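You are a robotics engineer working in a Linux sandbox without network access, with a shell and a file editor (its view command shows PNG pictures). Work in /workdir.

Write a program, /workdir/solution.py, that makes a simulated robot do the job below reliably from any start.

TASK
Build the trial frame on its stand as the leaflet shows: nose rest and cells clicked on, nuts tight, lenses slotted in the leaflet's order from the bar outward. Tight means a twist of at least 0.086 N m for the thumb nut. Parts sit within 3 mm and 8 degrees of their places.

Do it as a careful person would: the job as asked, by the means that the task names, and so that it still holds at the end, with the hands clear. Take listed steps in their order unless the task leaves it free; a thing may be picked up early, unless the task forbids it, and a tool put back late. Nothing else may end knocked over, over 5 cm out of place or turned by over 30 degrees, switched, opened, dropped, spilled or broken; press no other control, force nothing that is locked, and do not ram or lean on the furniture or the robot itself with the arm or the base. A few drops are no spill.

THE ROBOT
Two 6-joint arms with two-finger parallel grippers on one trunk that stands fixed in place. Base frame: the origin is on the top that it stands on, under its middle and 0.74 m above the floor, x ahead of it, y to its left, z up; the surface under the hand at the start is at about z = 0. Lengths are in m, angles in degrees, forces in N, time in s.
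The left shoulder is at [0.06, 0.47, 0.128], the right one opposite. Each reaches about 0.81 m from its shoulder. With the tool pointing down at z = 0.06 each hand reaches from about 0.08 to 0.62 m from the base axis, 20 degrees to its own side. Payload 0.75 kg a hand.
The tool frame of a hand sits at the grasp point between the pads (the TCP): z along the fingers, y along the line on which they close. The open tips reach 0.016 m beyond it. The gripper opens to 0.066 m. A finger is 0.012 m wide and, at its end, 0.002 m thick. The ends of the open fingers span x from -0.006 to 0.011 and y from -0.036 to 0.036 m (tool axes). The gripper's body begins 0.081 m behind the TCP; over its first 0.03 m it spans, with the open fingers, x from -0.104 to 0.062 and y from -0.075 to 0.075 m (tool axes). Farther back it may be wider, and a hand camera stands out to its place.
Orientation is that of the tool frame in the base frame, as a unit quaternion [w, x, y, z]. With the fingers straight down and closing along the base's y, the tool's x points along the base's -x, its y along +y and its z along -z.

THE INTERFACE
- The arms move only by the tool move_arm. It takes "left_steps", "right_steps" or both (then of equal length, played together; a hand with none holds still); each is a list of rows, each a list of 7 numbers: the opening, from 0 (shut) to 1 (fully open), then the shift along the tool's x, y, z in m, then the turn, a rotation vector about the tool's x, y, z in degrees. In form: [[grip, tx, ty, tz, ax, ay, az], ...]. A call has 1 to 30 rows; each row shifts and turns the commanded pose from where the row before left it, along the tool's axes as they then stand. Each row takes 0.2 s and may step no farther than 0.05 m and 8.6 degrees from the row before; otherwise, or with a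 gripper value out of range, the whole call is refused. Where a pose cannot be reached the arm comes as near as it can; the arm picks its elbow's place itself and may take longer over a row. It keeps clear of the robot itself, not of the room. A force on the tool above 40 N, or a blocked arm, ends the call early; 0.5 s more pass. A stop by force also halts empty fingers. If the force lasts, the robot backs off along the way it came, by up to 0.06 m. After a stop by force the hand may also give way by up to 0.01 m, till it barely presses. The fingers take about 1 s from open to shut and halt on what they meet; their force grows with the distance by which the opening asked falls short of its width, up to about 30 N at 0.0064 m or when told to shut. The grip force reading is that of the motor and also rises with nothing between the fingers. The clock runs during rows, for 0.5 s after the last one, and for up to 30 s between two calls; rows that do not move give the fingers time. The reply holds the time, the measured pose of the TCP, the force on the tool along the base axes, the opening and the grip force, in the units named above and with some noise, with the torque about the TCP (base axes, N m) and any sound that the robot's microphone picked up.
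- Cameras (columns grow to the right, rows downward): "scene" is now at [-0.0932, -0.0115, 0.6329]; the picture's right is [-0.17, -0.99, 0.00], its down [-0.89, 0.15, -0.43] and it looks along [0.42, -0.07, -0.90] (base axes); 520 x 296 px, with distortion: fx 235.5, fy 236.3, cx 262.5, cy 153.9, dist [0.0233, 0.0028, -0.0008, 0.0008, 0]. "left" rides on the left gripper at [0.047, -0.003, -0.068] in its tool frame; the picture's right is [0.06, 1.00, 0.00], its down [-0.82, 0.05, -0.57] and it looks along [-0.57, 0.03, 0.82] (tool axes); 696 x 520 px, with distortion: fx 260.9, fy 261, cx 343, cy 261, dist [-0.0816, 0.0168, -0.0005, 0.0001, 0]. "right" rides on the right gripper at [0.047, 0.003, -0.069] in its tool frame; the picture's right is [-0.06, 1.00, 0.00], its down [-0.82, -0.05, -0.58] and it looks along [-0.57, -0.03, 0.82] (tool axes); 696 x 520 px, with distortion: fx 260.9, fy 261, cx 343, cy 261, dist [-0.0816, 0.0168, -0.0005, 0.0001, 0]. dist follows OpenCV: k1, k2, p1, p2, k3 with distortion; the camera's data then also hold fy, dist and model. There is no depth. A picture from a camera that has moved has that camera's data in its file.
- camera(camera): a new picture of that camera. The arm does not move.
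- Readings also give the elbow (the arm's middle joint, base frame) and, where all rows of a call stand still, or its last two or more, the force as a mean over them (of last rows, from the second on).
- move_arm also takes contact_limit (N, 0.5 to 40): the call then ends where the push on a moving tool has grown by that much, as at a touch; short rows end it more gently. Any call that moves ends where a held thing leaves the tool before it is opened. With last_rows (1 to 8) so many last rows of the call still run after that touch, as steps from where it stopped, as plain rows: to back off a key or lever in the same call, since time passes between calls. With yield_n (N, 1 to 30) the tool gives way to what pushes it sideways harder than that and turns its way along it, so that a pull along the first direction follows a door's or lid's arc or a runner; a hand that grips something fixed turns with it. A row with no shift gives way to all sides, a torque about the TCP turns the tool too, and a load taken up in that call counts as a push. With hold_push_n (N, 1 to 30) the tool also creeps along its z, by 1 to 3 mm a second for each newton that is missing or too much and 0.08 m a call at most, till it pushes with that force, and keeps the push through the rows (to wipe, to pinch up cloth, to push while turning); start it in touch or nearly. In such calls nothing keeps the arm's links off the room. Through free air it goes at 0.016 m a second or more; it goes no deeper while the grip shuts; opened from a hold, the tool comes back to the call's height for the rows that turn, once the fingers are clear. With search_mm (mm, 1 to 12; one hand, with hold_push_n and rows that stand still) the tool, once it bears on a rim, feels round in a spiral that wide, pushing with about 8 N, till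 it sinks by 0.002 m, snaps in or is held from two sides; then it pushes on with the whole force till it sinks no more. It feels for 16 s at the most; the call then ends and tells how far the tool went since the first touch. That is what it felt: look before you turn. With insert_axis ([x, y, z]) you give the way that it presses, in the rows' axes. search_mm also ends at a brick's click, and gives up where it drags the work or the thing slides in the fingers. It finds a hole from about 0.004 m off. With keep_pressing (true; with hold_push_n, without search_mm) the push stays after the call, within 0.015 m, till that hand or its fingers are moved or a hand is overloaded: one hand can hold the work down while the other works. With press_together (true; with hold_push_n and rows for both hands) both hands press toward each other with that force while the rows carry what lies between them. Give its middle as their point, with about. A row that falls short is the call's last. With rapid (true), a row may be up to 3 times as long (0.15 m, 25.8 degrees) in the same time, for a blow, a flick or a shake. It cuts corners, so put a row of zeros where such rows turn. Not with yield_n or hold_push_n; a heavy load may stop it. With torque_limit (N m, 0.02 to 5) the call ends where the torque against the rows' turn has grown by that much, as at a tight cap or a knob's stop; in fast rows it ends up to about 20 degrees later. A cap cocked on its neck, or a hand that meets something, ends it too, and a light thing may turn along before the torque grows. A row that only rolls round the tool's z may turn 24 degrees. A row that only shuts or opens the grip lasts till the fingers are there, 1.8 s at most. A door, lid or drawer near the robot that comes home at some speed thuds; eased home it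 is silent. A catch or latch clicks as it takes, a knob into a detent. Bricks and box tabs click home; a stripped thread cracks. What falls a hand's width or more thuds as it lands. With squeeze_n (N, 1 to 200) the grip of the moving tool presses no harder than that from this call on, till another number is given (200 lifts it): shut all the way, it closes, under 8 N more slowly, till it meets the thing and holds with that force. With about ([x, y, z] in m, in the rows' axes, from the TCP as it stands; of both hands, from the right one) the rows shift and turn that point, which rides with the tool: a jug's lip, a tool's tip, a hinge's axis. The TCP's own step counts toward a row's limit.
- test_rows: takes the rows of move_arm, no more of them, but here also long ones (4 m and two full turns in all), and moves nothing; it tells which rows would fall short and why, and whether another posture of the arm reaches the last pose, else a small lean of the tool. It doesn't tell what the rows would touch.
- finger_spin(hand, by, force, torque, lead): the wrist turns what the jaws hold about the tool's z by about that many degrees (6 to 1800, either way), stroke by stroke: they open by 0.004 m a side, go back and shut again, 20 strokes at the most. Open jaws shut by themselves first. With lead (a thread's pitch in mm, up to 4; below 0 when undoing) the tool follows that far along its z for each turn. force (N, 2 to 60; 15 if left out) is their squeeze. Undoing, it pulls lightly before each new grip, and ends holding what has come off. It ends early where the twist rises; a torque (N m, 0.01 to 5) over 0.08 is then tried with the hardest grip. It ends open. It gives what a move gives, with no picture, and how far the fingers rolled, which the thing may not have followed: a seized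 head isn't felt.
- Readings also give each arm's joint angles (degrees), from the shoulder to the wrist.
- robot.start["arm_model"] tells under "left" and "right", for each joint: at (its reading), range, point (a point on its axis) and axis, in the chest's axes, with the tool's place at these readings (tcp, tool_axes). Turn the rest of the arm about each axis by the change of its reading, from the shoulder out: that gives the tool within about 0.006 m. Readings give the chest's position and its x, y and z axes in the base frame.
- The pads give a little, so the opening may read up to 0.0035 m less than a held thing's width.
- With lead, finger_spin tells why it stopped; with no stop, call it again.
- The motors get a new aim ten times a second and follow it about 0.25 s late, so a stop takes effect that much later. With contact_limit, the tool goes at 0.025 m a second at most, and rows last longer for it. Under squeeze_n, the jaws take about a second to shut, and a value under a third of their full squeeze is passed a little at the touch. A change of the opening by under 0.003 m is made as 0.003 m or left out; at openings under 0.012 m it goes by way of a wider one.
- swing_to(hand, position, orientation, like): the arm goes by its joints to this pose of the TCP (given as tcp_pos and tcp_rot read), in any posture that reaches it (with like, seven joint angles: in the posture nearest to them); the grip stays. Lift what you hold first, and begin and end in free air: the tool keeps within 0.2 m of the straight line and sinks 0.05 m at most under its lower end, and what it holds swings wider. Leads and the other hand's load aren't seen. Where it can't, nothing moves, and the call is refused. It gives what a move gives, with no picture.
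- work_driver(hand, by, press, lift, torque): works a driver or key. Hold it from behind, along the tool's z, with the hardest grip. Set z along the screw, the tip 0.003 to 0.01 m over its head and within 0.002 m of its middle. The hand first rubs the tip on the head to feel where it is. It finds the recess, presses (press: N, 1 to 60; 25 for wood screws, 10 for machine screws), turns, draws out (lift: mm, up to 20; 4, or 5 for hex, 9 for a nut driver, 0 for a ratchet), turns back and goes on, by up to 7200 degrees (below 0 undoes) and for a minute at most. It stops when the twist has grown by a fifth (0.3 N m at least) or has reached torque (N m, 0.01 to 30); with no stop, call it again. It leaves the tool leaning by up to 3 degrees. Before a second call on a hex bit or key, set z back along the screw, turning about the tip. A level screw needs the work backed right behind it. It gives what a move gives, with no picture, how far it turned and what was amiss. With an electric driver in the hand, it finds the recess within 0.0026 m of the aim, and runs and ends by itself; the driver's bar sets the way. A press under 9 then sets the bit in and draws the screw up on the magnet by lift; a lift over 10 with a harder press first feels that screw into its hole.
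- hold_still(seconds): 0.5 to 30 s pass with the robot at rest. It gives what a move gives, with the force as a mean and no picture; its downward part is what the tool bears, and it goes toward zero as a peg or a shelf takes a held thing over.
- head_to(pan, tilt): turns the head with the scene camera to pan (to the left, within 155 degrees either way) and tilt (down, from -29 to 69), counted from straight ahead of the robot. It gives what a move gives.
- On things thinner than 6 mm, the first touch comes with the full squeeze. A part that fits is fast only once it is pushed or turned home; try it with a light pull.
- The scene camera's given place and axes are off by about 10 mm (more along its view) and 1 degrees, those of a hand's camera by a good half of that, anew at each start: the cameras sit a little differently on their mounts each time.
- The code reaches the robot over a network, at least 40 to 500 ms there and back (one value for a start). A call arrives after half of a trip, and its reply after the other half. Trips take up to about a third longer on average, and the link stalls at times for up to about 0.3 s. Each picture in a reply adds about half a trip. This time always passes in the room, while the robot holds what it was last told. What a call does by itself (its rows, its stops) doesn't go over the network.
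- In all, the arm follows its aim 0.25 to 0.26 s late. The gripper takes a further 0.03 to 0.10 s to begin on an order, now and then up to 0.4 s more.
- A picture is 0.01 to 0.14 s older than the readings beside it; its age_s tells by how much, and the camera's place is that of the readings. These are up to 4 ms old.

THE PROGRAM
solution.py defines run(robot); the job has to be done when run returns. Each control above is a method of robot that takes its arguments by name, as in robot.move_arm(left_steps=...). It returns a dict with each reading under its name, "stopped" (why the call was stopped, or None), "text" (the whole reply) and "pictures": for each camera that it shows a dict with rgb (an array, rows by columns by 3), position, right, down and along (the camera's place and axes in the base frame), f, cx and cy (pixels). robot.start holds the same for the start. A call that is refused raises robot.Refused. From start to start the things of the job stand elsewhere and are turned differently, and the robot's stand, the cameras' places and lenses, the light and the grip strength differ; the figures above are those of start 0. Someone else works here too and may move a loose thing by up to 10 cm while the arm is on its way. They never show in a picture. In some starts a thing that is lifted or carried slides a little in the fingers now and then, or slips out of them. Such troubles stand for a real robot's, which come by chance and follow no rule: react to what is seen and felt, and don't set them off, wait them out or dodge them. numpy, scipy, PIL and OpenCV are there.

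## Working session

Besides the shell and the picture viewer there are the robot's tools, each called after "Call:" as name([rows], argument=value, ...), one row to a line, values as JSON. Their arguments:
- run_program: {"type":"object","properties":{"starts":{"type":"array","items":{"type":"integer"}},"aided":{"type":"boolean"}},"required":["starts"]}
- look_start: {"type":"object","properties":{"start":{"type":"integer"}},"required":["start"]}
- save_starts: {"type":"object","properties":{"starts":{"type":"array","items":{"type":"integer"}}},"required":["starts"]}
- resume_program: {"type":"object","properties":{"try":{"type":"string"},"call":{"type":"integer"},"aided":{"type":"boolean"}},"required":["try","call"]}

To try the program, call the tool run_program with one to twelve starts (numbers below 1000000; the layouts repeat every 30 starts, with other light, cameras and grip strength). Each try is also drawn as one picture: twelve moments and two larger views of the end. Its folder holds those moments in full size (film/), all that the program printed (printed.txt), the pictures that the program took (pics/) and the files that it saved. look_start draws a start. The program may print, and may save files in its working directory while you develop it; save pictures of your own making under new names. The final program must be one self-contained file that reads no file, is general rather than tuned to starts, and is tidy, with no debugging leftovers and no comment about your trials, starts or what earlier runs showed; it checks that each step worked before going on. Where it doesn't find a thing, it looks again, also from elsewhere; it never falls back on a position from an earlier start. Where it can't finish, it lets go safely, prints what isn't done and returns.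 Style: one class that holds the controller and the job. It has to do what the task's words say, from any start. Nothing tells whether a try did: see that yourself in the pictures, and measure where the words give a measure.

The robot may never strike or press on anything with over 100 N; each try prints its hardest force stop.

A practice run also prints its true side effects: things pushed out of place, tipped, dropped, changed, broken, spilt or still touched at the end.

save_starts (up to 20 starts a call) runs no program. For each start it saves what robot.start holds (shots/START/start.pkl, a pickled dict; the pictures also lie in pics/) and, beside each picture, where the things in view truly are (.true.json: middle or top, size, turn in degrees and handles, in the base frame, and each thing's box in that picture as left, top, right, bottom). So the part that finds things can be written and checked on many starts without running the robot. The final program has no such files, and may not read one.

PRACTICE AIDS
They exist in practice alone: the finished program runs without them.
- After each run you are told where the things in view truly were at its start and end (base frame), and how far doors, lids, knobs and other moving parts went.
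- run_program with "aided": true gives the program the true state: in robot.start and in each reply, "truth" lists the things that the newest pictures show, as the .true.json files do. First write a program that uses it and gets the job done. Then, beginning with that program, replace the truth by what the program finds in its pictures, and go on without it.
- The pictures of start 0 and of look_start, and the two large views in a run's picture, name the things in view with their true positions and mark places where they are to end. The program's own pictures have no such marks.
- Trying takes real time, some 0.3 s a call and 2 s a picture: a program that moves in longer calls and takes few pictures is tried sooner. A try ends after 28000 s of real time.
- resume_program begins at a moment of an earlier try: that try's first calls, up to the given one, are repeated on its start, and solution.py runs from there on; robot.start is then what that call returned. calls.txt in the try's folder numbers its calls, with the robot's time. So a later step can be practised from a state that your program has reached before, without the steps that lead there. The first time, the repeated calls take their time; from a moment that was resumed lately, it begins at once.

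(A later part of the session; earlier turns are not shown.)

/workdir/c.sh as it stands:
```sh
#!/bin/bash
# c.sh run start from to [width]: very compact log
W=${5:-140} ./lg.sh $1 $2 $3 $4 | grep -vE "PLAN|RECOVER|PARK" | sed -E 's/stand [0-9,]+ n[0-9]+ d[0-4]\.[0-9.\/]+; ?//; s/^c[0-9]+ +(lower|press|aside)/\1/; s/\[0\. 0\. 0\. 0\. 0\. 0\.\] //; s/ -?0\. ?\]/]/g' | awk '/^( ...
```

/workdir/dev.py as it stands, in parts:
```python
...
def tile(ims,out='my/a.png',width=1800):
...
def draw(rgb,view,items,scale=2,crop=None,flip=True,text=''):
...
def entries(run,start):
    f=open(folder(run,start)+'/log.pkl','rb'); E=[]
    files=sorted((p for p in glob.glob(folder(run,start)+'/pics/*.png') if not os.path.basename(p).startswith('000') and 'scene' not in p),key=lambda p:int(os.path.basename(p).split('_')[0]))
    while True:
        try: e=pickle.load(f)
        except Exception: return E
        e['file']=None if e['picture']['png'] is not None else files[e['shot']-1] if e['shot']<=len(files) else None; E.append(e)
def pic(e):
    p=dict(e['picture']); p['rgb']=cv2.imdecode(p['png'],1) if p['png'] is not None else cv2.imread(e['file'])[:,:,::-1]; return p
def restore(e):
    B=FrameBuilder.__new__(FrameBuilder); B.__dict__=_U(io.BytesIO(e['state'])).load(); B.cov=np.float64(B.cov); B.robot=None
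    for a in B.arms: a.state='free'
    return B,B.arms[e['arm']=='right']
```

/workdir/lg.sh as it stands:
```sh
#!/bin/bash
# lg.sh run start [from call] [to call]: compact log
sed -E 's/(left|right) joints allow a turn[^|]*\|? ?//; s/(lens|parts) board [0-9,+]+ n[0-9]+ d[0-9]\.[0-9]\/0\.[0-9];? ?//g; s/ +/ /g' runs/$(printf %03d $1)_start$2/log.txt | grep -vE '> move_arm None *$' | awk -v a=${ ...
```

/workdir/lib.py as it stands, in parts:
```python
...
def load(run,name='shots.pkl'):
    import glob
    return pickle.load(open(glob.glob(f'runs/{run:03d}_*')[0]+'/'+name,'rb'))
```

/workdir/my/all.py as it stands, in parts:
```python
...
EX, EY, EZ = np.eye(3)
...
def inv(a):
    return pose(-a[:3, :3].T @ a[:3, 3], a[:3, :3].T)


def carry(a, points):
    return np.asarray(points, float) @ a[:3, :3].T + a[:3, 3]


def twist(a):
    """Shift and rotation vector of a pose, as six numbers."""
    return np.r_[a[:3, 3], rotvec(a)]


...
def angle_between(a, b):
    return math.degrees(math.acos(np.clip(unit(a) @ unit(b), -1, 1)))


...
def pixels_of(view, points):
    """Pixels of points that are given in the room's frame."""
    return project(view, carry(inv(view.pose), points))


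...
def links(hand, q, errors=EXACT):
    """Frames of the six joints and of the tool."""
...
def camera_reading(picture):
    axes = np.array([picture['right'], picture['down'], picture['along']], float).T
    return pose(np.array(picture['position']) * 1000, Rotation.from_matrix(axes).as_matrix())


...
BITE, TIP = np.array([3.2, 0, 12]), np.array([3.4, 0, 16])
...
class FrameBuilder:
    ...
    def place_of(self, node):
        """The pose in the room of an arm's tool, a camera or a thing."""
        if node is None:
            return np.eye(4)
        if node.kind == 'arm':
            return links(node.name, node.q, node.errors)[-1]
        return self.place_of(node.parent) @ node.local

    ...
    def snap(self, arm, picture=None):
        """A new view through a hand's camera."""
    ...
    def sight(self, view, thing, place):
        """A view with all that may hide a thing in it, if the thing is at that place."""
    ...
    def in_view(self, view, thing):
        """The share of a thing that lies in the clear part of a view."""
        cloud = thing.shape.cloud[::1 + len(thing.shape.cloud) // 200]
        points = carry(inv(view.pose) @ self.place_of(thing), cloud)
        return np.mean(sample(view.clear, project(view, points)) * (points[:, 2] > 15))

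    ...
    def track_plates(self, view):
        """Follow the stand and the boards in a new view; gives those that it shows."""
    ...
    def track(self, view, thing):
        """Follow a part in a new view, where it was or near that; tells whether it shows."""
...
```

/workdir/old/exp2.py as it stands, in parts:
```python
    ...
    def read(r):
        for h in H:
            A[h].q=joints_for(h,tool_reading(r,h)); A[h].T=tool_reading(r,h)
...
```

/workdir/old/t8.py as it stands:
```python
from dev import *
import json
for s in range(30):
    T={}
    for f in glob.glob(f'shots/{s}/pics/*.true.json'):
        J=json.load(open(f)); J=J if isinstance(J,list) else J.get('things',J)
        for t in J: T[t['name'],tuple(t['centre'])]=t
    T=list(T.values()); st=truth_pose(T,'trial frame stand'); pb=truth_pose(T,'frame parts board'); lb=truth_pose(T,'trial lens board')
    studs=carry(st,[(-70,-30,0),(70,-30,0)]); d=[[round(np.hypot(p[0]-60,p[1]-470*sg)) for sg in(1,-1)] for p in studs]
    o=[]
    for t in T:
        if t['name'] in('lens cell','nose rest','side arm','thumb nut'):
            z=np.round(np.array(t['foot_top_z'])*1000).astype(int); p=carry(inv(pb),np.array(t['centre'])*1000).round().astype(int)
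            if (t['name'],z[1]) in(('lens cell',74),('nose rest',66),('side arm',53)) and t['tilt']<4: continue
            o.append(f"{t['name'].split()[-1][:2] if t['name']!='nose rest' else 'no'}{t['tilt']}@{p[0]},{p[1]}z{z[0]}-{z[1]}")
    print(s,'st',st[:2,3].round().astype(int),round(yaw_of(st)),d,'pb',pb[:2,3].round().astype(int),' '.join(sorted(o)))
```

```bash
cd /workdir && cat tr.py v.py | cut -c1-260; cat t8.py | cut -c1-260
```

```text
# tr.py run start [shot from] [shot to]: changes of the true poses of the frame's parts relative to the stand
exec(open('dev.py').read()); import re
SH={'bridge bar':'bar','lens cell':'cell','thumb nut':'nut','nose rest':'rest','side arm':'arm','minus sphere lens':'red','plus sphere lens':'black','minus cylinder lens':'yellow','plus cylinder lens':'blue','filter lens':'green','prism lens':'white'}
run,s=int(sys.argv[1]),int(sys.argv[2]); a,b=[int(x) for x in sys.argv[3:5]] or (0,999); only=os.environ.get('K','').split(',')
L=open(folder(run,s)+'/log.txt').read(); calls={int(k):int(c) for c,k in re.findall(r'c(\d+) +#(\d+)',L)}; last={}; S=None
for e in entries(run,s):
    T=e['truth'] or []; o=[]
    for t in T:
        if t['name']=='trial frame stand':
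            S=turn_z(t['yaw'],np.array(t['centre'])*(1000,1000,0)); v=(*S[:2,3].round().astype(int).tolist(),t['yaw'])
            if 'S' not in last or np.abs(np.subtract(v,last['S'])).max()>1: o.append(f'STAND{v}'.replace(' ','')); last['S']=v
    for t in T if S is not None else []:
        if t['name'] in SH and (only==[''] or SH[t['name']] in only):
            p=carry(inv(S),np.array(t['centre'])*1000)
            if abs(p[0])<95 and abs(p[1])<90 and p[2]<105:
                k=SH[t['name']]+('LR'[int(p[0]>0)] if SH[t['name']] in('cell','nut','arm') else ''); v=(*p.round().astype(int).tolist(),round(wrap(t['yaw']-yaw_of(S))),t['tilt'])
                if k not in last or np.abs(np.subtract(v,last[k])).max()>1: o.append(f'{k}({v[0]},{v[1]},{v[2]} y{v[3]} t{v[4]})'); last[k]=v
    if o and a<=e['shot']<=b: print(f"#{e['shot']} c{calls.get(e['shot'],'')} {[w for w in e['where'] if w not in('advance','work','build','run','see','see_seat','look_at','approach','come_down_on','look_around')][-1:]}".replace("'",''),' '.join(o))
# v.py run start shots... : pictures with the models after replaying the look; prints the truth of things on the stand
exec(open('dev.py').read())
run,s=int(sys.argv[1]),int(sys.argv[2]); E={e['shot']:e for e in entries(run,s)}; ims=[]
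TN={'bridge bar':'bar','lens cell':'cell','thumb nut':'nut','nose rest':'nose rest','side arm':'side arm','minus sphere lens':'red lens','plus sphere lens':'black lens','minus cylinder lens':'yellow lens','plus cylinder lens':'blue lens','filter lens':'green l
Z=float(os.environ.get('Z',1.3)); box_=[int(x) for x in os.environ.get('BOX','150,20,550,330').split(',')]
for a in sys.argv[3:]:
    e=E[int(a.rstrip('r'))]; B,arm=restore(e); p=pic(e); v=B.snap(arm,p)
    if a[-1]!='r':
        B.track_plates(v)
        for t in B.parts:
            if t.state in('held','placed'): B.track(v,t,LEEWAY[t.state])
    items=[] if a[-1]=='r' else [(t.shape,B.place_of(t),B.sight(v,t,B.place_of(t))[1]) for t in B.things if t.state!='unseen' and B.in_view(v,t)>0 and (t in B.parts or os.environ.get('P'))]
    im=draw(p['rgb'],v,items,Z,flip=False); x0,y0,x1,y1=[int(k*Z) for k in box_]; im=np.ascontiguousarray(im[y0:y1,x0:x1][::-1,::-1]); cv2.putText(im,a,(3,14),0,0.5,(255,0,255),1); ims.append(im)
    T=e['truth'] or []; S=[t for t in T if t['name']=='trial frame stand']
    if S and os.environ.get('T','1')=='1':
        S=turn_z(S[0]['yaw'],np.array(S[0]['centre'])*(1000,1000,0)); o=[]
        for t in T:
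            if t['name'] in TN:
                c=carry(inv(S),np.array(t['centre'])*1000)
                if abs(c[0])<100 and abs(c[1])<90: o.append(f"{TN[t['name']]} {(c-SHAPES[TN[t['name']]].middle-(0,-30,76)).round().astype(int)} y{wrap(t['yaw']-yaw_of(S)):.0f} t{t['tilt']}")
        print(a,'; '.join(o))
tile(ims,width=int(os.environ.get('WIDTH',1600)))
# bias of held part relative to stand at the last look before an insertion: estimate - truth, in the stand's frame
exec(open('dev.py').read()); import re
TN={'bridge bar':'bar','lens cell':'cell','thumb nut':'nut','nose rest':'nose rest','side arm':'side arm','minus sphere lens':'red lens','plus sphere lens':'black lens','minus cylinder lens':'yellow lens','plus cylinder lens':'blue lens','filter lens':'green l
if os.environ.get('MOD'): exec(os.environ['MOD'])
R={}
for d in sorted(sum((glob.glob(f'runs/{int(r):03d}_start*') for r in sys.argv[1].split(',')),[])):
    run,s=map(int,re.findall(r'\d+',d)); got=set()
    for e in entries(run,s):
        if 'insert' not in e['where'] or 'approach' not in e['where'] or not e['truth'] or not e['file']: continue
        B,arm=restore(e); t=arm.load
        if t is None or t.name in got or (len(sys.argv)>2 and t.kind!=sys.argv[2]): continue
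        got.add(t.name)
        for x in B.things: x.shape=SHAPES[x.model]
        v=B.snap(arm,pic(e)); B.track_plates(v)
        S=[x for x in e['truth'] if x['name']=='trial frame stand']; C=[x for x in e['truth'] if TN.get(x['name'])==t.model]
        if not S or not C: continue
        S=turn_z(S[0]['yaw'],np.array(S[0]['centre'])*(1000,1000,0))
        def err(place):
            est=carry(inv(B.place_of(B.stand))@place,t.shape.middle); return min((est-carry(inv(S),np.array(c['centre'])*1000) for c in C),key=np.linalg.norm)
        f=B.fit(v,t,spread=(3,0.3,3,1,3,1)); B.track(v,t,LEEWAY['held'])
        tool=inv(B.place_of(B.stand))@B.place_of(arm); sg=np.sign(tool[0,0])
        R.setdefault(t.kind,[]).append(np.r_[err(B.place_of(t)),err(f.place),sg,merit(f)])
        if os.environ.get("V"): print(run,s,e["shot"],t.name,R[t.kind][-1])
for k,r in R.items():
    r=np.array(r); x=r[:,:6].copy(); x[:,[0,3]]*=r[:,6:7]
    print(k,len(r),'filter',x[:,:3].mean(0),x[:,:3].std(0),'free',x[:,3:].mean(0),x[:,3:].std(0),'merit',r[:,7].mean().round(2))
```

```bash
cd /workdir && sed -i 's/B.track(v,t,LEEWAY\[t.state\])/B.track(v,t)/' v.py && sed -i "s/B.track(v,t,LEEWAY\['held'\])/B.track(v,t)/" t8.py && cat > my/z.py <<'EOF'
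# z.py run:start:shot[r]... : zoomed crops around the hand's load (or BOX), with models as the program had them after the look
exec(open('dev.py').read()); ims=[]; Z=float(os.environ.get('Z',4)); H=int(os.environ.get('H',45))
for a in sys.argv[1:]:
    run,s,k=a.rstrip('r').split(':'); E={e['shot']:e for e in entries(int(run),int(s))}; e=E[int(k)]; B,arm=restore(e); p=pic(e); v=B.snap(arm,p); B.track_plates(v)
    for t in B.parts:
        if t.state in('held','placed'): B.track(v,t)
    c=B.parts[int(os.environ['PART'])] if 'PART' in os.environ else arm.load
    px=pixels_of(v,carry(B.place_of(c),c.shape.middle)[None] if c else carry(B.place_of(arm),BITE)[None])[0]
    items=[] if a[-1]=='r' else [(t.shape,B.place_of(t),B.sight(v,t,B.place_of(t))[1]) for t in B.things if t.state!='unseen' and B.in_view(v,t)>0]
    im=draw(p['rgb'],v,items,Z,flip=False); im=np.pad(im,((400,400),(400,400),(0,0))); x,y=(px*Z+400).astype(int); h=int(H*Z)
    im=np.ascontiguousarray(im[y-h:y+h,x-h:x+h][::-1,::-1]); cv2.putText(im,a,(3,14),0,0.5,(255,0,255),1); ims.append(im)
    if arm.load: print(a,'local',arm.load.local[:3,3].round(1),'up',arm.load.local[:3,2].round(2))
tile(ims,width=int(os.environ.get('WIDTH',1450)))
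EOF
python my/z.py 22:31:118r 22:31:118 22:33:119r 22:33:119 22:33:121r 22:33:121 22:52:107r 22:52:107 22:33:90r 22:33:90 22:33:102r 22:33:102; for x in "31 113 120" "33 117 124" "52 103 110" "33 87 104"; do echo == $x; K=nut,arm,bar python tr.py 22 $x | cut -c1-200; done
```

```text
22:31:118r local [-0.3  0.7 23.3] up [ 0.44 -0.04 -0.9 ]
22:31:118 local [-0.3  0.7 23.3] up [ 0.44 -0.04 -0.9 ]
22:33:119r local [ 4.5  0.  20.6] up [-0.02  0.   -1.  ]
22:33:119 local [ 4.5  0.  20.6] up [-0.02  0.   -1.  ]
22:33:121r local [-2.9  0.6 27.1] up [ 0.33 -0.03 -0.94]
22:33:121 local [-2.9  0.6 27.1] up [ 0.33 -0.03 -0.94]
22:52:107r local [-0.8  0.8 19.1] up [ 0.46 -0.05 -0.89]
22:52:107 local [-0.8  0.8 19.1] up [ 0.46 -0.05 -0.89]
22:33:90r local [-0.   0.6 19.4] up [ 0.39 -0.03 -0.92]
22:33:90 local [-0.   0.6 19.4] up [ 0.39 -0.03 -0.92]
22:33:102r local [ 0.4  0.4 18. ] up [ 0.42 -0.03 -0.91]
22:33:102 local [ 0.4  0.4 18. ] up [ 0.42 -0.03 -0.91]
== 31 113 120
#118 c546 [insert] nutR(70,-28,101 y159 t19)
== 33 117 124
#121 c590 [insert] nutR(69,-26,99 y-159 t18)
#122 c600 [check_fit] nutR(46,-15,14 y20 t0)
== 52 103 110
#107 c526 [insert] nutR(69,-29,98 y-176 t13)
#108 c535 [check_fit] nutL(-1,30,15 y132 t90) nutL(-71,-30,86 y141 t0)
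#109 c540 [examine] nutL(-1,30,15 y132 t90) nutL(-71,-30,86 y141 t0)
#110 c542 [examine] nutL(-1,30,15 y132 t90) nutL(-71,-30,86 y141 t0)
== 33 87 104
#90 c418 [insert] nutL(-70,-32,93 y149 t2)
#91 c426 [insert] bar(-1,-30,76 y0 t2)
#93 c434 [insert] nutL(-70,-34,95 y150 t3)
#94 c441 [insert] bar(-1,-30,76 y0 t0)
#96 c449 [insert] nutL(-69,-32,93 y151 t3)
#99 c462 [insert] bar(0,-31,76 y0 t3) nutL(-71,-32,92 y151 t2)
#102 c474 [insert] nutL(-70,-31,90 y151 t2)
#103 c481 [check_fit] bar(-1,-30,76 y0 t0) nutL(-71,-30,90 y151 t0)
```

View /workdir/my/a.png

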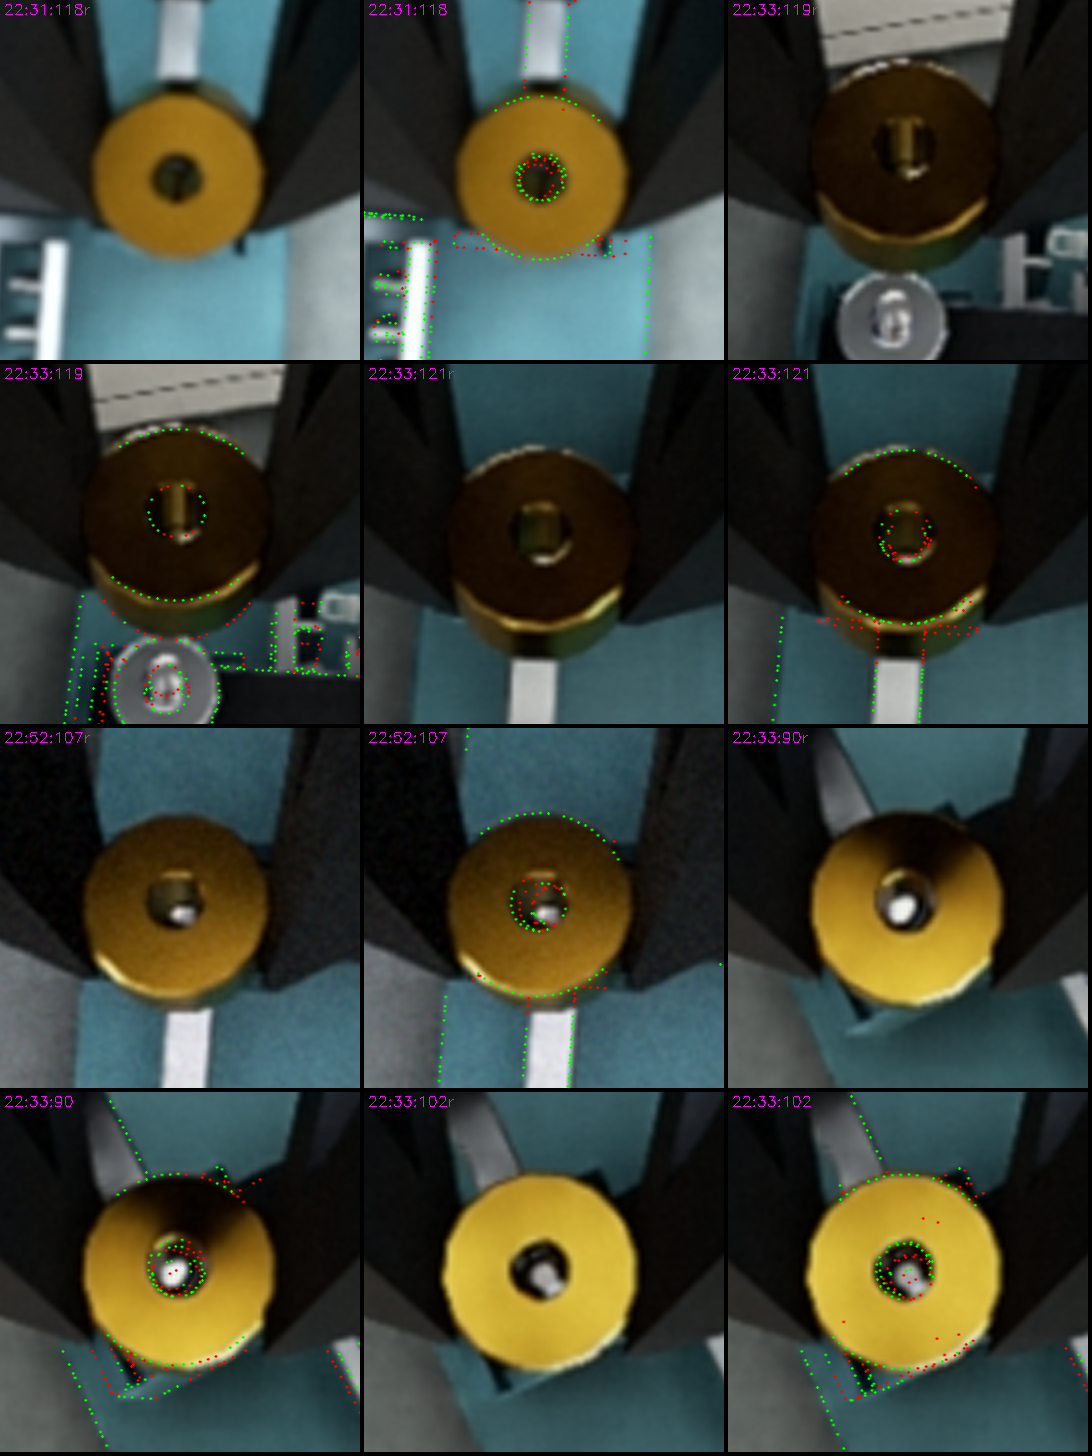

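```bash
cd /workdir && sed -n '/^def entries/,/^def /p;/^def restore/,/^def /p' dev.py | cut -c1-220; cat > my/q10.py <<'EOF'
# held parts: true tilt vs tilt predicted from the pick alone vs the filter's
exec(open('dev.py').read()); import re
TN={'bridge bar':'bar','lens cell':'cell','thumb nut':'nut','nose rest':'nose rest','side arm':'side arm'}
kind=sys.argv[2]
for d in sorted(sum((glob.glob(f'runs/{int(r):03d}_start*') for r in sys.argv[1].split(',')),[])):
    run,s=map(int,re.findall(r'\d+',d)); L0=None; o=[]; lastw=None
    for e in entries(run,s):
        if not e['truth'] or not any(w in e['where'] for w in('pick','insert','lay_down','hand_over')): continue
        B,arm=restore(e); t=arm.load
        if t is None or t.kind!=kind: continue
        T=B.place_of(arm)
        if 'pick' in e['where'] or L0 is None or L0[0]!=(t.name,arm.name): L0=((t.name,arm.name),t.local); o.append(f'| {np.degrees(np.arctan2(t.local[0,2],-t.local[2,2])):.0f}:')
        C=[c for c in e['truth'] if TN.get(c['name'])==kind]
        if not C: continue
        mid=carry(B.place_of(t),t.shape.middle); c=min(C,key=lambda c:np.linalg.norm(np.array(c['centre'])*1000-mid))
        if np.linalg.norm(np.array(c['centre'])*1000-mid)>25: continue
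        o.append(f"{c['tilt']}/{angle_between((T@L0[1])[:3,2],EZ):.0f}/{angle_between(B.place_of(t)[:3,2],EZ):.0f}")
    print(run,s,' '.join(o))
EOF
python my/q10.py 20,22 nut
```

```text
def entries(run,start):
    f=open(folder(run,start)+'/log.pkl','rb'); E=[]
    files=sorted((p for p in glob.glob(folder(run,start)+'/pics/*.png') if not os.path.basename(p).startswith('000') and 'scene' not in p),key=lambda p:int(os.path.basename(p).split('_')[0]))
    while True:
        try: e=pickle.load(f)
        except Exception: return E
        e['file']=None if e['picture']['png'] is not None else files[e['shot']-1] if e['shot']<=len(files) else None; E.append(e)
def pic(e):
def restore(e):
    B=FrameBuilder.__new__(FrameBuilder); B.__dict__=_U(io.BytesIO(e['state'])).load(); B.cov=np.float64(B.cov); B.robot=None
    for a in B.arms: a.state='free'
    return B,B.arms[e['arm']=='right']
20 15 | -0: 0/2/2 1/2/1 1/2/1
20 17 
20 18 | 0: 1/1/1 1/1/1 7/8/6 | -0: 0/0/0 1/1/1 1/1/1
20 22 | -0: 0/0/0 0/1/1 2/2/1 3/3/2 4/4/2 4/4/1 | 15: 0/2/2 3/1/0 2/0/1
20 23 | 0: 1/4/4 2/2/2 1/3/1 | -15: 1/5/5 2/3/0 2/4/2 2/5/2 1/5/1
20 25 | 15: 1/2/2 6/4/5 9/7/6 11/9/4 10/8/5 9/8/5 10/9/5 9/9/5 9/9/5 10/10/4 9/9/5 9/9/5 10/10/4 9/9/5 10/10/5 11/10/4 10/9/5 10/9/5 10/10/4 10/9/5 10/10/5 11/10/4 9/9/5 10/9/5 7/8/7 6/6/9 5/6/9 6/6/8 5/6/9 5/6/8 2/6/7 2/6/8 2/6/9 3/6/8 | 31: 1/2/2 9/10/9 4/5/5
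20 27 | 0: 0/2/2 2/0/1 | -0: 0/6/6 4/2/1 2/4/2 | 0: 0/6/6 4/2/1 3/3/1 2/4/2 2/3/1
20 28 | -0: 0/5/5 6/1/3 6/1/3 | 44: 90/89/89 14/14/1 15/15/0
20 29 | -0: 1/1/1 1/1/2 1/1/1 | 0: 0/2/2 6/4/4
20 30 | 0: 0/2/2 9/7/7 8/7/7 8/6/6 8/6/7 8/6/7 8/6/7 8/6/7 | -15: 0/0/0 6/6/6 6/7/7
20 42 | 0: 0/1/1 1/1/0 3/3/1
20 56 | -0: 0/5/5 8/3/5 5/0/3 | -15: 0/1/1 1/1/1 1/1/1
22 31 | -15: 1/2/2 3/2/2 2/2/2 2/3/2 | 44: 90/90/90 19/19/1 19/19/1 19/19/1
22 32 | 15: 0/2/2 3/4/3 | 0: 0/3/3 6/4/4 3/1/1 3/0/0 | 0: 0/4/4 1/3/1 1/6/0 2/7/1
22 33 | 15: 1/1/1 5/4/5 1/1/6 2/3/5 3/3/5 3/3/6 3/3/6 3/4/5 3/3/6 3/3/6 2/4/6 2/4/5 2/4/6 1/4/6 1/5/6 2/5/6 | 0: 1/1/1 4/2/2 4/3/1 18/19/1
22 34 | 0: 0/0/0 1/1/2 1/1/1 1/2/1 | 0: 1/1/1 2/3/1 3/4/1 3/4/1
22 36 
22 39 | 0: 2/1/1 0/1/1 1/1/0 1/2/1 2/2/1 1/2/1 2/2/0 2/2/1 2/2/0 2/3/0 2/3/0 2/3/0 2/3/1 | -0: 0/1/1 1/2/2 | -0: 0/5/5 2/4/2 1/4/1 1/4/1
22 47 | -0: 0/2/2 2/4/4 1/3/2 0/2/2 | 0: 1/1/1 1/1/0 2/2/1 2/2/1 2/1/1
22 49 
22 50 | 0: 1/2/2 1/2/2 0/1/0 1/2/0 | -90: 90/86/86 91/88/90 | 59: 90/89/89 1/1/1 2/1/2 2/1/2
22 51 | -1: 0/0/0 0/0/1 1/1/1 2/2/1 2/2/1 | -46: 1/1/1 2/1/1 1/1/1 1/1/0 1/0/0
22 52 | 0: 1/1/1 3/2/1 2/1/1 1/0/1 1/0/1 | 15: 2/2/2 1/2/1 13/12/0 13/12/1
22 54 | 0: 0/1/1 1/0/0 1/0/0 1/0/0 | 15: 1/2/2 6/5/1 11/10/3 12/10/3
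```

```bash
cd /workdir && python my/q3.py 22:31:574:7 22:33:618:7 22:52:557:7 22:31:495:7 2>&1 | cut -c1-700; for x in "31 562 581" "33 606 625" "52 544 564"; do ./c.sh 22 $x 110 | grep -v "^c[0-9]* #"; done
```

```text
22:31:574:7 right nut loose low -0.1 mid [359.4 -36.3   6.1] leaflet [480. -35.   0.] 0.0
l[0,0,5]x:floor12 l[0,0,5]x:ok12 l[0,0,5]x:room2 l[0,0,5]x:things26 l[0,0,8]x:floor39 l[0,0,8]x:ok4 l[0,0,8]x:room2 l[0,0,8]x:things7 r[0,0,5]x:floor15 r[0,0,5]x:ok23 r[0,0,5]x:room4 r[0,0,5]x:things31 r[0,0,8]x:floor58 r[0,0,8]x:ok4 r[0,0,8]x:room4 r[0,0,8]x:things7
None 6.126336574554443
22:33:618:7 right nut loose low 8.4 mid [373.6  60.3  15.8] leaflet [480.  35.   0.] -2.0
l[0,0,5]x:floor47 l[0,0,5]x:room5 l[0,0,5]x:things23 l[0,0,8]x:floor11 l[0,0,8]x:room4 l[0,0,8]x:things52 l[0,0,9]x:things9 r[0,0,5]x:floor43 r[0,0,5]x:room2 r[0,0,5]x:things10 r[0,0,8]x:floor11 r[0,0,8]x:room2 r[0,0,8]x:things41 r[0,0,9]x:things1
None 2.8857498168945312
22:52:557:7 right nut loose low 8.0 mid [341.6   6.3  15.8] leaflet [495.  90.   0.] -10.0
l[0,0,5]x:floor14 l[0,0,5]x:ok8 l[0,0,5]x:room1 l[0,0,5]x:things55 l[0,0,8]x:floor68 l[0,0,8]x:ok1 l[0,0,8]x:room1 l[0,0,8]x:things8 r[0,0,5]x:floor11 r[0,0,5]x:ok5 r[0,0,5]x:things25 r[0,0,8]x:floor36 r[0,0,8]x:ok1 r[0,0,8]x:things4
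None 4.2017199993133545
22:31:495:7 right nut loose low -0.7 mid [207.6 170.5   7.4] leaflet [480. -35.   0.] 0.0
l[0,0,5]x:floor62 l[0,0,5]x:ok12 l[0,0,5]x:things12 l[0,0,8]x:floor86 r[0,0,5]x:floor13 r[0,0,5]x:room2 r[0,0,5]x:things3 r[0,0,8]x:floor16 r[0,0,8]x:room2
None 4.602572441101074
c562 LOSE right nut
c562 FIND right nut
c562 SEARCH [right nut] [301.9 -74.4] 130
c568 best right nut 24 0.58 [359.6 -36.2 6.2] up [-0. 0. -1.]
c568 EXAMINE right nut
c574 best right nut 1 0.65 [359.3 -36.2 6.2] up [-0. 0. -1.]
c574 best right nut 24 0.67 [359.4 -36.3 6.1] up [-0. -0. -1.]
c574 MAKE_WAY right nut
c574 EXAMINE right nut
c580 best right nut 1 0.66 [359.2 -36.3 6.4] up [-0. -0. -1.]
c580 best right nut 24 0.67 [359.2 -36.2 6.5] up [ 0. 0. -1.]
c580 MAKE_WAY right nut
c580 EXAMINE right nut
c606 LOSE right nut
c606 FIND right nut
c606 SEARCH [right nut] [392.9 77.9] 130
c612 best right nut 24 0.66 [372.1 59.2 20.9] up [ 0.1 -0.2 1. ]
c612 EXAMINE right nut
c618 best right nut 1 0.69 [373.6 60.3 15.8] up [ 0.2 -0.3 0.9]
c618 best right nut 6 0.69 [373.7 60.3 15.5] up [-0.3 -0.1 0.9]
c618 MAKE_WAY right nut
c618 EXAMINE right nut
c624 best right nut 1 0.67 [373.8 60.5 15.7] up [ 0.2 -0.3 0.9]
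c624 best right nut 6 0.68 [373.7 60.3 15.5] up [-0.2 -0.3 0.9]
c624 MAKE_WAY right nut
c624 EXAMINE right nut
c544 LOSE right nut
c544 FIND right nut
c544 SEARCH [right nut] [280.8 -64.1] 130
c550 best right nut 24 0.31 [341.4 6.1 16.4] up [-0.3 0.1 -1. ]
c550 EXAMINE right nut
c557 best right nut 1 0.32 [341.6 6.2 16.1] up [-0.3 0.1 -1. ]
c557 best right nut 6 0.32 [341.6 6.3 15.8] up [-0.2 0.1 -1. ]
c557 MAKE_WAY right nut
c557 EXAMINE right nut
c563 best right nut 6 0.34 [342.1 5.7 15.3] up [-0.3 0.2 -0.9]
c563 MAKE_WAY right nut
c563 EXAMINE right nut
```

```bash
cd /workdir && cat > ev.sh <<'EOF'
#!/bin/bash
# ev.sh run start [from to]: one-line event list
./lg.sh $1 $2 $3 $4 | grep -E "^c[0-9]+ +([A-Z_]{4,}|twists|>)|^[A-Za-z]*Error|^ *File" | grep -vE "PLAN|RECOVER|PARK|SEARCH|snap *$" | sed -E 's/ grasp.*//; s/ ?\[.*//; s/(PICK|INSERT|LAY_DOWN) (l|r)(eft|ight) /\1 \2 /; s/SETBACK the /!/; s/left /L/g; s/right /R/g; s/side arm/arm/; s/nose rest/nose/; s/ lens//; s/EXAMINE/ex/; s/INSERT/ins/; s/PICK/pk/; s/PUSH_HOME/push/; s/RUN_DOWN/run/; s/HAND_OVER/ho/; s/LAY_DOWN/lay/; s/TIGHTEN/tight/; s/STRAIGHTEN/str/; s/(twists [0-9]+).* ([-0-9]+ [-0-9]+ [-0-9]+)$/\1:\2/' | cut -c1-90 | awk '{if($2=="pk"||$2=="ex"||$2=="run"||$2=="tight"||$2=="twists"||$2=="LOSE"||$2=="FIND"){$1=""}; printf "%s;", $0}'; echo
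EOF
chmod +x ev.sh; for s in 36 49 34 54 39; do echo == $s; ./ev.sh 22 $s; done
```

```text
== 36
c0 SURVEY; pk r bar;c40 ins r bar;c66 !bar does not go in;c67 ins r bar;c92 !bar does not go in;c93 ins r bar;c118 !bar does not go in;c119 ins r bar;c144 !bar does not go in;c145 ins r bar;c177 !bar does not go in;c178 ins r bar;c207 !Rhand does not come into line;c208 ins r bar;c233 !bar does not go in;c234 ins r bar;c259 !bar does not go in;c260 ins r bar;c289 !Rhand does not come into line;c290 ins r bar;c317 !bar does not go in;c318 ins r bar; ex nose; pk l nose;c378 ho nose;c397 ins r nose;c426 push nose;c455 push nose; pk l Lcell;c488 ins l Lcell;c510 push Lcell; ex Rcell; pk l Rcell;c547 ho Rcell;c570 ins r Rcell;c603 !Rcell does not go in;c604 ins r Rcell;c630 !Rcell does not go in;c631 ins r Rcell;c657 !Rcell does not go in;c658 ins r Rcell;c684 !Rcell does not go in;c685 ins r Rcell;c711 !Rcell does not go in;c712 ins r Rcell;c738 !Rcell does not go in;c739 ins r Rcell;c765 !Rcell does not go in;c766 ins r Rcell;c792 !Rcell does not go in;c793 ins r Rcell;c825 !Rcell does not go in;c826 ins r Rcell;c852 !Rcell does not go in;c853 ins r Rcell; pk l Larm;c904 ins l Larm; ex Larm; LOSE Larm; FIND Larm; ex Larm;c964 MAKE_WAY Larm; ex Larm;c970 MAKE_WAY Larm; ex Larm;c977 MAKE_WAY Larm; ex Larm;c984 MAKE_WAY Larm; ex Larm;c991 MAKE_WAY Larm; ex Larm;c998 MAKE_WAY Larm;
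== 49
c0 SURVEY; pk r bar;c36 ins r bar; ex nose; pk l nose;c82 ho nose;c99 ins r nose;c127 push nose;c151 push nose;c173 push nose;c203 push nose; pk l Lcell;c248 ins l Lcell;c250 !bar is not as it was;c251 SET_ASIDE left; LOSE Lcell; ex bar; pk l bar;c286 !bar is not between the fingers as it should be; ex bar; LOSE bar; FIND bar; ex bar;c311 MAKE_WAY bar; ex bar;c319 MAKE_WAY bar; ex bar;c327 MAKE_WAY bar; ex bar;c335 MAKE_WAY bar; ex bar;c343 MAKE_WAY bar;
== 34
c0 SURVEY; pk r bar;c35 ins r bar; ex nose; pk l nose;c88 ho nose;c111 ins r nose; ex nose;c140 push nose;c142 !bar is not as it was; ex bar;c148 push bar; ex bar;c176 push bar; ex bar;c196 push nose; ex Lcell; pk l Lcell;c234 ho Lcell;c257 ins r Lcell; ex Rcell; pk l Rcell;c316 ho Rcell;c334 ins r Rcell; pk l Larm;c372 ins l Larm; pk l Rarm;c407 ins l Rarm; ex Lnut; pk l Lnut;c447 ins l Lnut; run Lnut; run Lnut; tight Lnut; twists 23:10 11 14; ex Rnut; pk l Rnut;c574 ins l Rnut; run Rnut; run Rnut; tight Rnut; twists 33:11 11 11; pk r red;c698 ins r red; pk r black;c734 ins r black; pk r yellow;c782 ins r yellow; pk r blue;c828 ins r blue; pk r green;c863 ins r green; pk r white;c910 ins r white;c941 str Lcell;c956 str Rcell;c977 CHECK_FRAME; ex red; pk l red;c1003 !red is not between the fingers as it should be; ex red;c1010 MAKE_WAY red; ex red;c1016 MAKE_WAY red; ex red;c1022 MAKE_WAY red; ex red;c1028 MAKE_WAY red; ex red;c1034 MAKE_WAY red;
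== 54
c0 SURVEY; pk r bar;c35 ins r bar; pk l nose;c83 ins l nose; pk l Lcell;c128 ins l Lcell;c148 push Lcell; pk l Rcell;c185 ins l Rcell; pk l Larm;c228 ins l Larm; ex Rarm; pk l Rarm;c267 ins l Rarm; pk l Lnut;c317 ins l Lnut; ex Lnut; run Lnut; run Lnut; tight Lnut; twists 29:11 14 14; ex Rnut; pk l Rnut;c450 ins l Rnut; run Rnut; run Rnut; tight Rnut; twists 27:12 15 13; pk r red;c578 ins r red; pk r black;c617 ins r black; pk r yellow;c656 ins r yellow; pk r blue;c694 ins r blue; pk r green;c727 ins r green; pk r white;c779 ins r white;c796 str Lcell;c812 str Rcell;c827 CHECK_FRAME; ex black;c841 MAKE_WAY black; ex black;c847 MAKE_WAY black; ex black;c853 MAKE_WAY black; ex black;c859 MAKE_WAY black; ex black;c865 MAKE_WAY black; ex black;c871 MAKE_WAY black;
== 39
c0 SURVEY; pk r bar;c34 ins r bar;c67 !bar does not go in;c68 ins r bar; ex nose; pk l nose;c123 ho nose;c153 ins r nose; ex Lcell; pk l Lcell;c196 !Lcell does not show; ex Lcell; LOSE Lcell; FIND Lcell; ex Lcell; pk l Lcell;c229 ho Lcell;c246 ins r Lcell; ex Rcell; pk l Rcell;c307 ho Rcell;c325 ins r Rcell; pk l Larm;c376 ins l Larm; ex Larm;c419 push Larm;c421 !bar is not as it was; ex bar;c428 push Larm; pk l Rarm;c478 ins l Rarm; ex Lnut; pk l Lnut;c521 ins l Lnut;c538 !stand does not show;c539 SURVEY;c541 ins l Lnut;c558 !stand does not show;c559 SURVEY;c561 ins l Lnut; run Lnut; run Lnut; tight Lnut; twists 21:12 12 13; ex Rnut; pk l Rnut;c706 ins l Rnut;c708 !bar is not as it was;c708 SET_ASIDE left; LOSE Rnut; ex bar;c735 push bar; ex bar;c763 push bar; ex bar; pk l bar;c810 MAKE_WAY bar;c810 SET_ASIDE left;c810 SETBACK there is no room to put the bar down;c811 REVIEW_LOAD left;c813 ins l bar; ex nose; ex Lcell; ex Rcell; ex Larm; ex Rarm; ex Lnut; FIND Rnut; ex Rnut; pk l Rnut;c912 ins l Rnut;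 run Rnut; run Rnut; tight Rnut; twists 32:13 11 13; pk r red;c1037 ins r red; pk r black;c1093 ins r black;c1119 !black does not go in;c1120 ins r black;c1146 !black does not go in;c1147 ins r black;c1174 !black does not go in;c1175 ins r black;c1200 !black does not go in;c1201 ins r black; pk r yellow;c1245 ins r yellow; pk r blue;c1286 ho blue;c1306 ho blue;c1325 ins r blue; pk r green;c1372 ins r green; pk r white;TimeoutError;
```

```bash
cd /workdir && ./c.sh 22 36 40 67 130; echo; ./c.sh 22 36 318 350 130; echo; ./c.sh 22 36 570 604 130; echo;  ./c.sh 22 36 853 885 130; echo; ./c.sh 22 36 885 964 130 | grep -v "^c[0-9]* #[0-9]* . $"; K=bar,cell,arm python tr.py 22 36 | cut -c1-150 | head -60
```

```text
c40 #12 R bar 65,66 n374 d1.0/2.4
c40 INSERT right bar 23.80
c43 #13 R bar 68,68 n363 d0.3/0.9
c45 #14 R bar 66,66 n363 d0.0/0.3
c51 #15 R bar 63,64 n364 d0.0/0.4
aside [2. 2.2]; c58 #16 R bar 63,64 n363 d0.0/0.2
aside [2. 1.7]; aside [0.2 0.1]; lower 6.50 8.61 [-0.7 1.2 5.1] [-0.3 -0.6]; lower 3.50 8.38 [ 0. 1.9 15.5] [-0.4 -0.8]; c66 SETBACK the bar does not go in
c67 INSERT right bar 23.80

c318 INSERT right bar 23.80
c320 #53 R bar 62,65 n477 d0.6/0.9
c322 #54 R bar 63,65 n382 d0.0/0.1
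c328 #55 R bar 62,64 n376 d0.2/0.3
aside [2.7 2.2]; c335 #56 R bar 63,65 n377 d0.1/0.2
aside [1.8 2. ]; aside [1.4 0.8]; aside [0.7 0.9]; lower 6.50 8.19 [0.2 0.8 2.5] [-0.6 0.8]; lower 3.50 6.67 [ 1.3 -1.6 9.3] [-0.4 1.1]; lower 0.50 6.17 [ 0.1 -4.1 7.3] [-0.4 1.3]; 
c570 #100 R right cell 62,61 n489 d0.4/1.3
c570 INSERT right right cell 30.70
c573 #101 R right cell 55,55 n489 d0.2/0.7; bar 57,57 n236 d1.4/0.8
c575 #102 R right cell 55,55 n488 d0.0/0.1; bar 49,54 n302 d1.9/1.4
c581 #103 R right cell 50,51 n484 d0.0/0.1; bar 50,56 n358 d2.0/0.2
aside [1.8 1.8]; c588 #104 R right cell 50,51 n488 d0.0/0.1; bar 49,56 n358 d1.8/0.3
aside [2.3 2.3]; aside [1.6 1.6]; aside [0.2 0.2]; lower 9.49 11.64 [1.2 1.9 1.9] [-0. 0.4]; lower 6.49 9.56 [0.2 0.9 8.8] [-0.3 -0.4]; lower 3.49 9.01 [ 1.1 1.4 14. ] [-0.5 -0.8]; c603 SETBACK the right cell does not go in
c604 INSERT right right cell 30.70

c853 INSERT right right cell 30.70
c855 #141 R right cell 51,51 n469 d0.1/0.5; bar 55,56 n250 d1.7/0.2
c857 #142 R right cell 50,49 n466 d0.0/0.1; bar 50,52 n315 d2.4/1.1
c863 #143 R right cell 49,50 n466 d0.1/0.2; bar 57,59 n358 d2.3/0.3
aside [1.9 1.8]; c870 #144 R right cell 49,49 n466 d0.0/0.1; bar 56,59 n347 d2.3/0.3
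aside [2.2 2.1]; aside [0.2 0.2]; lower 9.50 10.56 [0.3 0.9 2.6] [-0. -0.2]; lower 6.50 7.33 [0.5 0.5 4.5] [ 0.2 0.6]; lower 3.50 4.33 [0.8 0.9 3. ] [ 0. 0.1]; lower 0.50 1.34 [-0.1 -0.4 3.4] [-0.2 -0.1]; lower -2.50 -0.37 [-1.2 -0.7 7. ] [-0.1 0.1]; lower -5.13 -0.70 [-1.4 -1.4 9.4] [-0.2 0.1]; press -0.26 [ 1.3 -1.7 9.5]; c884 > move_arm None heard: snap
press -1.17 [-0.2 4.7 16.3]; 
c888 #145 R bar 55,57 n274 d1.4/0.3; right cell 57,58 n465 d1.7/1.2
c888 sits True [ 0. -0.1 -0.3] 1.22 [-0.3]
c888 PICK left left side arm grasp[ 0. 35. 5.5]z[ 0. 0.5 -0.9]y[1. 0.] 32.80
c892 #146 L left side arm 71 n259 d0.8/2.5
c894 #147 L left side arm 71 n360 d0.6/1.0
aside [0.5]; lower -0.38 0.13 [-0.5 -1.3 2.2] [-0.4 0.6]; c902 opening 8.00
c904 #148 L left side arm 62,62 n333 d0.3/2.1
c904 INSERT left left side arm 22.80
c907 #149 L left side arm 47,59 n332 d11.6/6.9; !bar 26,35 n44
c909 #150 L left side arm 59,60 n319 d0.2/0.2; !bar 22,24 n29
c915 #151 L left side arm 62,62 n321 d0.1/0.1; bar 31,26 n39 d0.3/0.6
aside [0.8 0.9]; c922 #152 L left side arm 59,59 n322 d0.1/0.1; !bar 22,14 n33
aside [0.6 0.6]; lower 9.49 11.85 [ 2. -3.4 1.9] [-0.6 -0.6]; lower 6.49 10.54 [ 2.1 -1.6 2.5] [1.7 1.8]; lower 3.49 6.16 [ 6.3 -10.8 1.5] [ 0.6 -0.5]; lower 0.49 6.12 [-4.7 7.7 3.4] [ 0.4 -0.]; lower -2.51 4.85 [ 2. -3.2 7.4] [0.1 1.9]; lower -5.51 3.72 [ 5.2 -11.6 4. ] [-0.4 0.8]; c932 #153 L bar 43,48 n92 d0.8/0.2; left side arm 17,39 n228 d18.2/7.4
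c932 sits True [ 0.6 2. -18.7] 7.31 [-19.4]
c932 EXAMINE left side arm
c940 #156 R !stand 46,46+2 n413; 
c940 LOSE left side arm
c940 FIND left side arm
c940 SEARCH [left side arm] [ 283.6 -134. ] 130
c944 #158 R stand 66,66 n405 d1.3/0.1
c946 #159 R !stand 46,47+2 n569; 
c946 best left side arm 24 0.27 [ 341.4 -221.8 25.2] up [ 0.1 0. -1. ]
c946 SEARCH [left side arm] [237.7 -74.3] 170
c952 best left side arm 24 0.30 [ 367.1 -246.1 6.8] up [-1. 0. -0.1]
c952 SEARCH [left side arm] [ 380 -240] 150
c954 #163 R !stand 48 n162
c956 #164 R !stand 40,42 n259
c958 best left side arm 24 0.42 [ 483. -150. 4.7] up [ 0.9 -0. -0.3]
c958 EXAMINE left side arm
c964 best left side arm 24 0.32 [ 479.6 -120.1 12. ] up [ 1. 0. -0.3]
c964 MAKE_WAY left side arm
c964 EXAMINE left side arm
#0 c [calibrate] STAND(241,-77,155.0)
#14 c45 [insert] bar(-1,-31,99 y0 t1)
#15 c51 [insert] bar(-2,-32,83 y0 t1)
#16 c58 [insert] bar(0,-32,84 y0 t1)
#18 c71 [insert] bar(-1,-33,100 y0 t1)
#19 c77 [insert] bar(1,-31,85 y0 t1)
#20 c84 [insert] bar(1,-34,87 y1 t1)
#22 c97 [insert] bar(0,-32,101 y0 t2)
#23 c103 [insert] bar(0,-32,83 y0 t2)
#24 c110 [insert] bar(3,-32,84 y1 t1)
#26 c123 [insert] bar(-3,-31,101 y0 t1)
#27 c129 [insert] bar(-1,-30,84 y0 t2)
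#28 c136 [insert] bar(0,-32,86 y0 t1)
#30 c149 [insert] bar(-1,-31,101 y0 t2)
#31 c155 [insert] bar(0,-31,82 y0 t2)
#32 c162 [insert] bar(-1,-31,85 y0 t1)
#34 c182 [insert] bar(-3,-33,99 y0 t2)
#35 c188 [insert] bar(0,-31,81 y0 t2)
#36 c195 [insert] bar(0,-33,87 y0 t2)
#38 c212 [insert] bar(-2,-34,99 y1 t2)
#39 c218 [insert] bar(0,-32,84 y0 t2)
#42 c238 [insert] bar(-2,-32,100 y0 t2)
#43 c244 [insert] bar(-1,-31,82 y0 t2)
#44 c251 [insert] bar(0,-32,85 y0 t1)
#46 c264 [insert] bar(-1,-33,100 y1 t2)
#47 c270 [insert] bar(0,-31,83 y0 t2)
#48 c277 [insert] bar(0,-32,86 y1 t2)
#50 c294 [insert] bar(-1,-33,98 y1 t2)
#51 c300 [insert] bar(0,-31,83 y0 t2)
#52 c307 [insert] bar(1,-31,86 y0 t1)
#54 c322 [insert] bar(0,-32,98 y1 t3)
#55 c328 [insert] bar(0,-32,84 y1 t2)
#56 c335 [insert] bar(1,-31,89 y0 t1)
#57 c356 [check_fit] bar(0,-30,76 y0 t0)
#84 c493 [insert] cellL(-31,-47,77 y0 t1)
#85 c499 [insert] cellL(-31,-42,60 y0 t1)
#86 c510 [check_fit] cellL(-32,-43,50 y0 t0)
#89 c526 [check_fit] cellL(-32,-42,48 y0 t0)
#102 c575 [insert] cellR(31,-50,78 y0 t1)
#103 c581 [insert] cellR(32,-43,60 y0 t1)
#104 c588 [insert] cellR(33,-43,62 y0 t2)
#106 c608 [insert] cellR(30,-49,76 y1 t2)
#107 c614 [insert] cellR(33,-43,63 y1 t2)
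#108 c621 [insert] cellR(32,-42,61 y1 t3)
#110 c635 [insert] cellR(35,-50,77 y1 t2)
#111 c641 [insert] cellR(32,-43,61 y1 t2)
#112 c648 [insert] cellR(34,-43,63 y1 t3)
#114 c662 [insert] cellR(32,-50,77 y2 t3)
#115 c668 [insert] cellR(32,-42,59 y2 t3)
#116 c675 [insert] cellR(31,-43,61 y2 t3)
#118 c689 [insert] cellR(32,-50,77 y2 t2)
#119 c695 [insert] cellR(32,-41,62 y2 t2)
#122 c716 [insert] cellR(32,-50,77 y2 t2)
#123 c722 [insert] cellR(31,-44,62 y2 t2)
#126 c743 [insert] cellR(32,-50,77 y2 t2)
#127 c749 [insert] cellR(32,-42,61 y2 t2)
#130 c770 [insert] cellR(35,-50,77 y2 t2)
#131 c776 [insert] cellR(32,-43,62 y2 t2)
#134 c797 [insert] cellR(37,-50,76 y3 t3)
#135 c803 [insert] cellR(33,-43,63 y2 t3)
```

```bash
cd /workdir && cat > my/q11.py <<'EOF'
exec(open('dev.py').read()); import re
for d in sorted(sum((glob.glob(f'runs/{int(r):03d}_start*') for r in sys.argv[1].split(',')),[])):
    run,s=map(int,re.findall(r'\d+',d)); R={'left':[],'right':[]}; M={}
    for e in entries(run,s):
        B,arm=restore(e); M[arm.name]=arm.mount
        if e['file']: R[arm.name].append(twist(inv(arm.mount)@inv(links(arm.name,arm.q)[-1])@camera_reading(e['picture'])))
    print(run,s,*[f"{k[0]} {np.round(M[k][:3,3],1)} med {np.round(np.median(R[k],0),2)} mad {np.round(np.median(np.abs(R[k]-np.median(R[k],0)),0)[:3].max(),2)}" for k in R if R[k]])
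EOF
python my/q11.py 22; ls runs/022_start36/pics | head -5; cat runs/022_start36/pics/000_right.json | tr -d ' \n' | cut -c1-600; echo; head -5 runs/022_start36/calls.txt | cut -c1-250
```

```text
22 31 l [ 47.2  -2.6 -68.6] med [-0.27  0.1   0.16 -0.1   0.   -0.07] mad 0.11 r [ 46.3   2.9 -67.9] med [ 0.06 -0.64 -0.27  0.01 -0.06  0.05] mad 0.45
22 32 l [ 47.   -2.4 -68.4] med [-0.48 -0.01 -0.08 -0.09 -0.07 -0.05] mad 0.18 r [ 47.    3.4 -67.9] med [-0.53 -0.18  0.03 -0.1  -0.    0.04] mad 0.41
22 33 l [ 49.   -2.7 -67.3] med [-0.2  -0.16  0.13 -0.14  0.02 -0.04] mad 0.15 r [ 47.7   2.3 -67.8] med [ 0.76  0.4   0.05  0.02  0.04 -0.03] mad 0.46
22 34 l [ 47.2  -2.6 -68.7] med [-0.17 -0.01  0.21 -0.04 -0.04 -0.07] mad 0.14 r [ 47.8   3.  -68. ] med [-0.52  0.6   0.73 -0.04 -0.03 -0.02] mad 0.46
22 36 l [ 46.8  -2.8 -68.6] med [-0.04 -0.21 -0.13 -0.07 -0.03  0.02] mad 0.14 r [ 46.8   3.9 -67.4] med [-1.82  0.12 -0.15  0.02 -0.08 -0.07] mad 0.23
22 39 l [ 46.8  -2.8 -68.8] med [-0.07 -0.31  0.1  -0.04 -0.06 -0.07] mad 0.19 r [ 47.2   3.8 -67.8] med [-1.22  0.    0.27  0.03 -0.04 -0.06] mad 0.43
22 47 l [ 47.3  -3.  -68.8] med [ 0.22  0.09  0.34  0.04  0.02 -0.06] mad 0.16 r [ 45.7   3.1 -64.6] med [ 0.34  0.84  0.3  -0.03  0.05  0.06] mad 0.19
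22 49 l [ 46.8  -2.8 -68.5] med [-0.01 -0.27 -0.19 -0.17 -0.13 -0.05] mad 0.22 r [ 47.6   1.9 -67.1] med [ 0.26  0.23 -0.38  0.04  0.03  0.06] mad 0.32
22 50 l [ 47.   -2.7 -68.7] med [-0.13 -0.17  0.15 -0.16 -0.02 -0.01] mad 0.15 r [ 47.3   2.  -67.6] med [ 0.6   0.31 -0.02 -0.16 -0.   -0.05] mad 0.52
22 51 l [ 46.7  -2.7 -68.7] med [-0.12 -0.33 -0.13 -0.1   0.09 -0.  ] mad 0.15 r [ 48.1   2.5 -67.7] med [ 0.06  0.62  0.64 -0.04  0.09  0.09] mad 0.72
22 52 l [ 47.2  -2.9 -68.8] med [ 0.08 -0.05  0.17  0.03 -0.1  -0.1 ] mad 0.18 r [ 47.8   1.9 -67.3] med [ 0.3   1.07  0.42  0.1  -0.04 -0.  ] mad 0.35
22 54 l [ 47.   -3.1 -68.3] med [ 0.21  0.06 -0.23  0.05 -0.01 -0.05] mad 0.18 r [ 47.3   3.1 -67.8] med [-0.45 -0.12  0.15  0.03  0.03  0.05] mad 0.32
000_left.json
000_left.png
000_right.json
000_right.png
000_scene.json
{"position":[0.2709,-0.2686,0.3599],"right":[0.0582,0.9983,-0.0065],"down":[0.8208,-0.0441,0.5695],"along":[0.5684,-0.0385,-0.822],"f":260.9,"cx":343.0,"cy":261.0,"fy":261.0,"dist":[-0.0816,0.0168,-0.0005,0.0001,0],"model":"radial","age_s":0.032}

1 2.4 s swing_to
2 4.0 s move_arm
3 4.1 s camera
4 8.3 s swing_to
5 10.7 s move_arm
```

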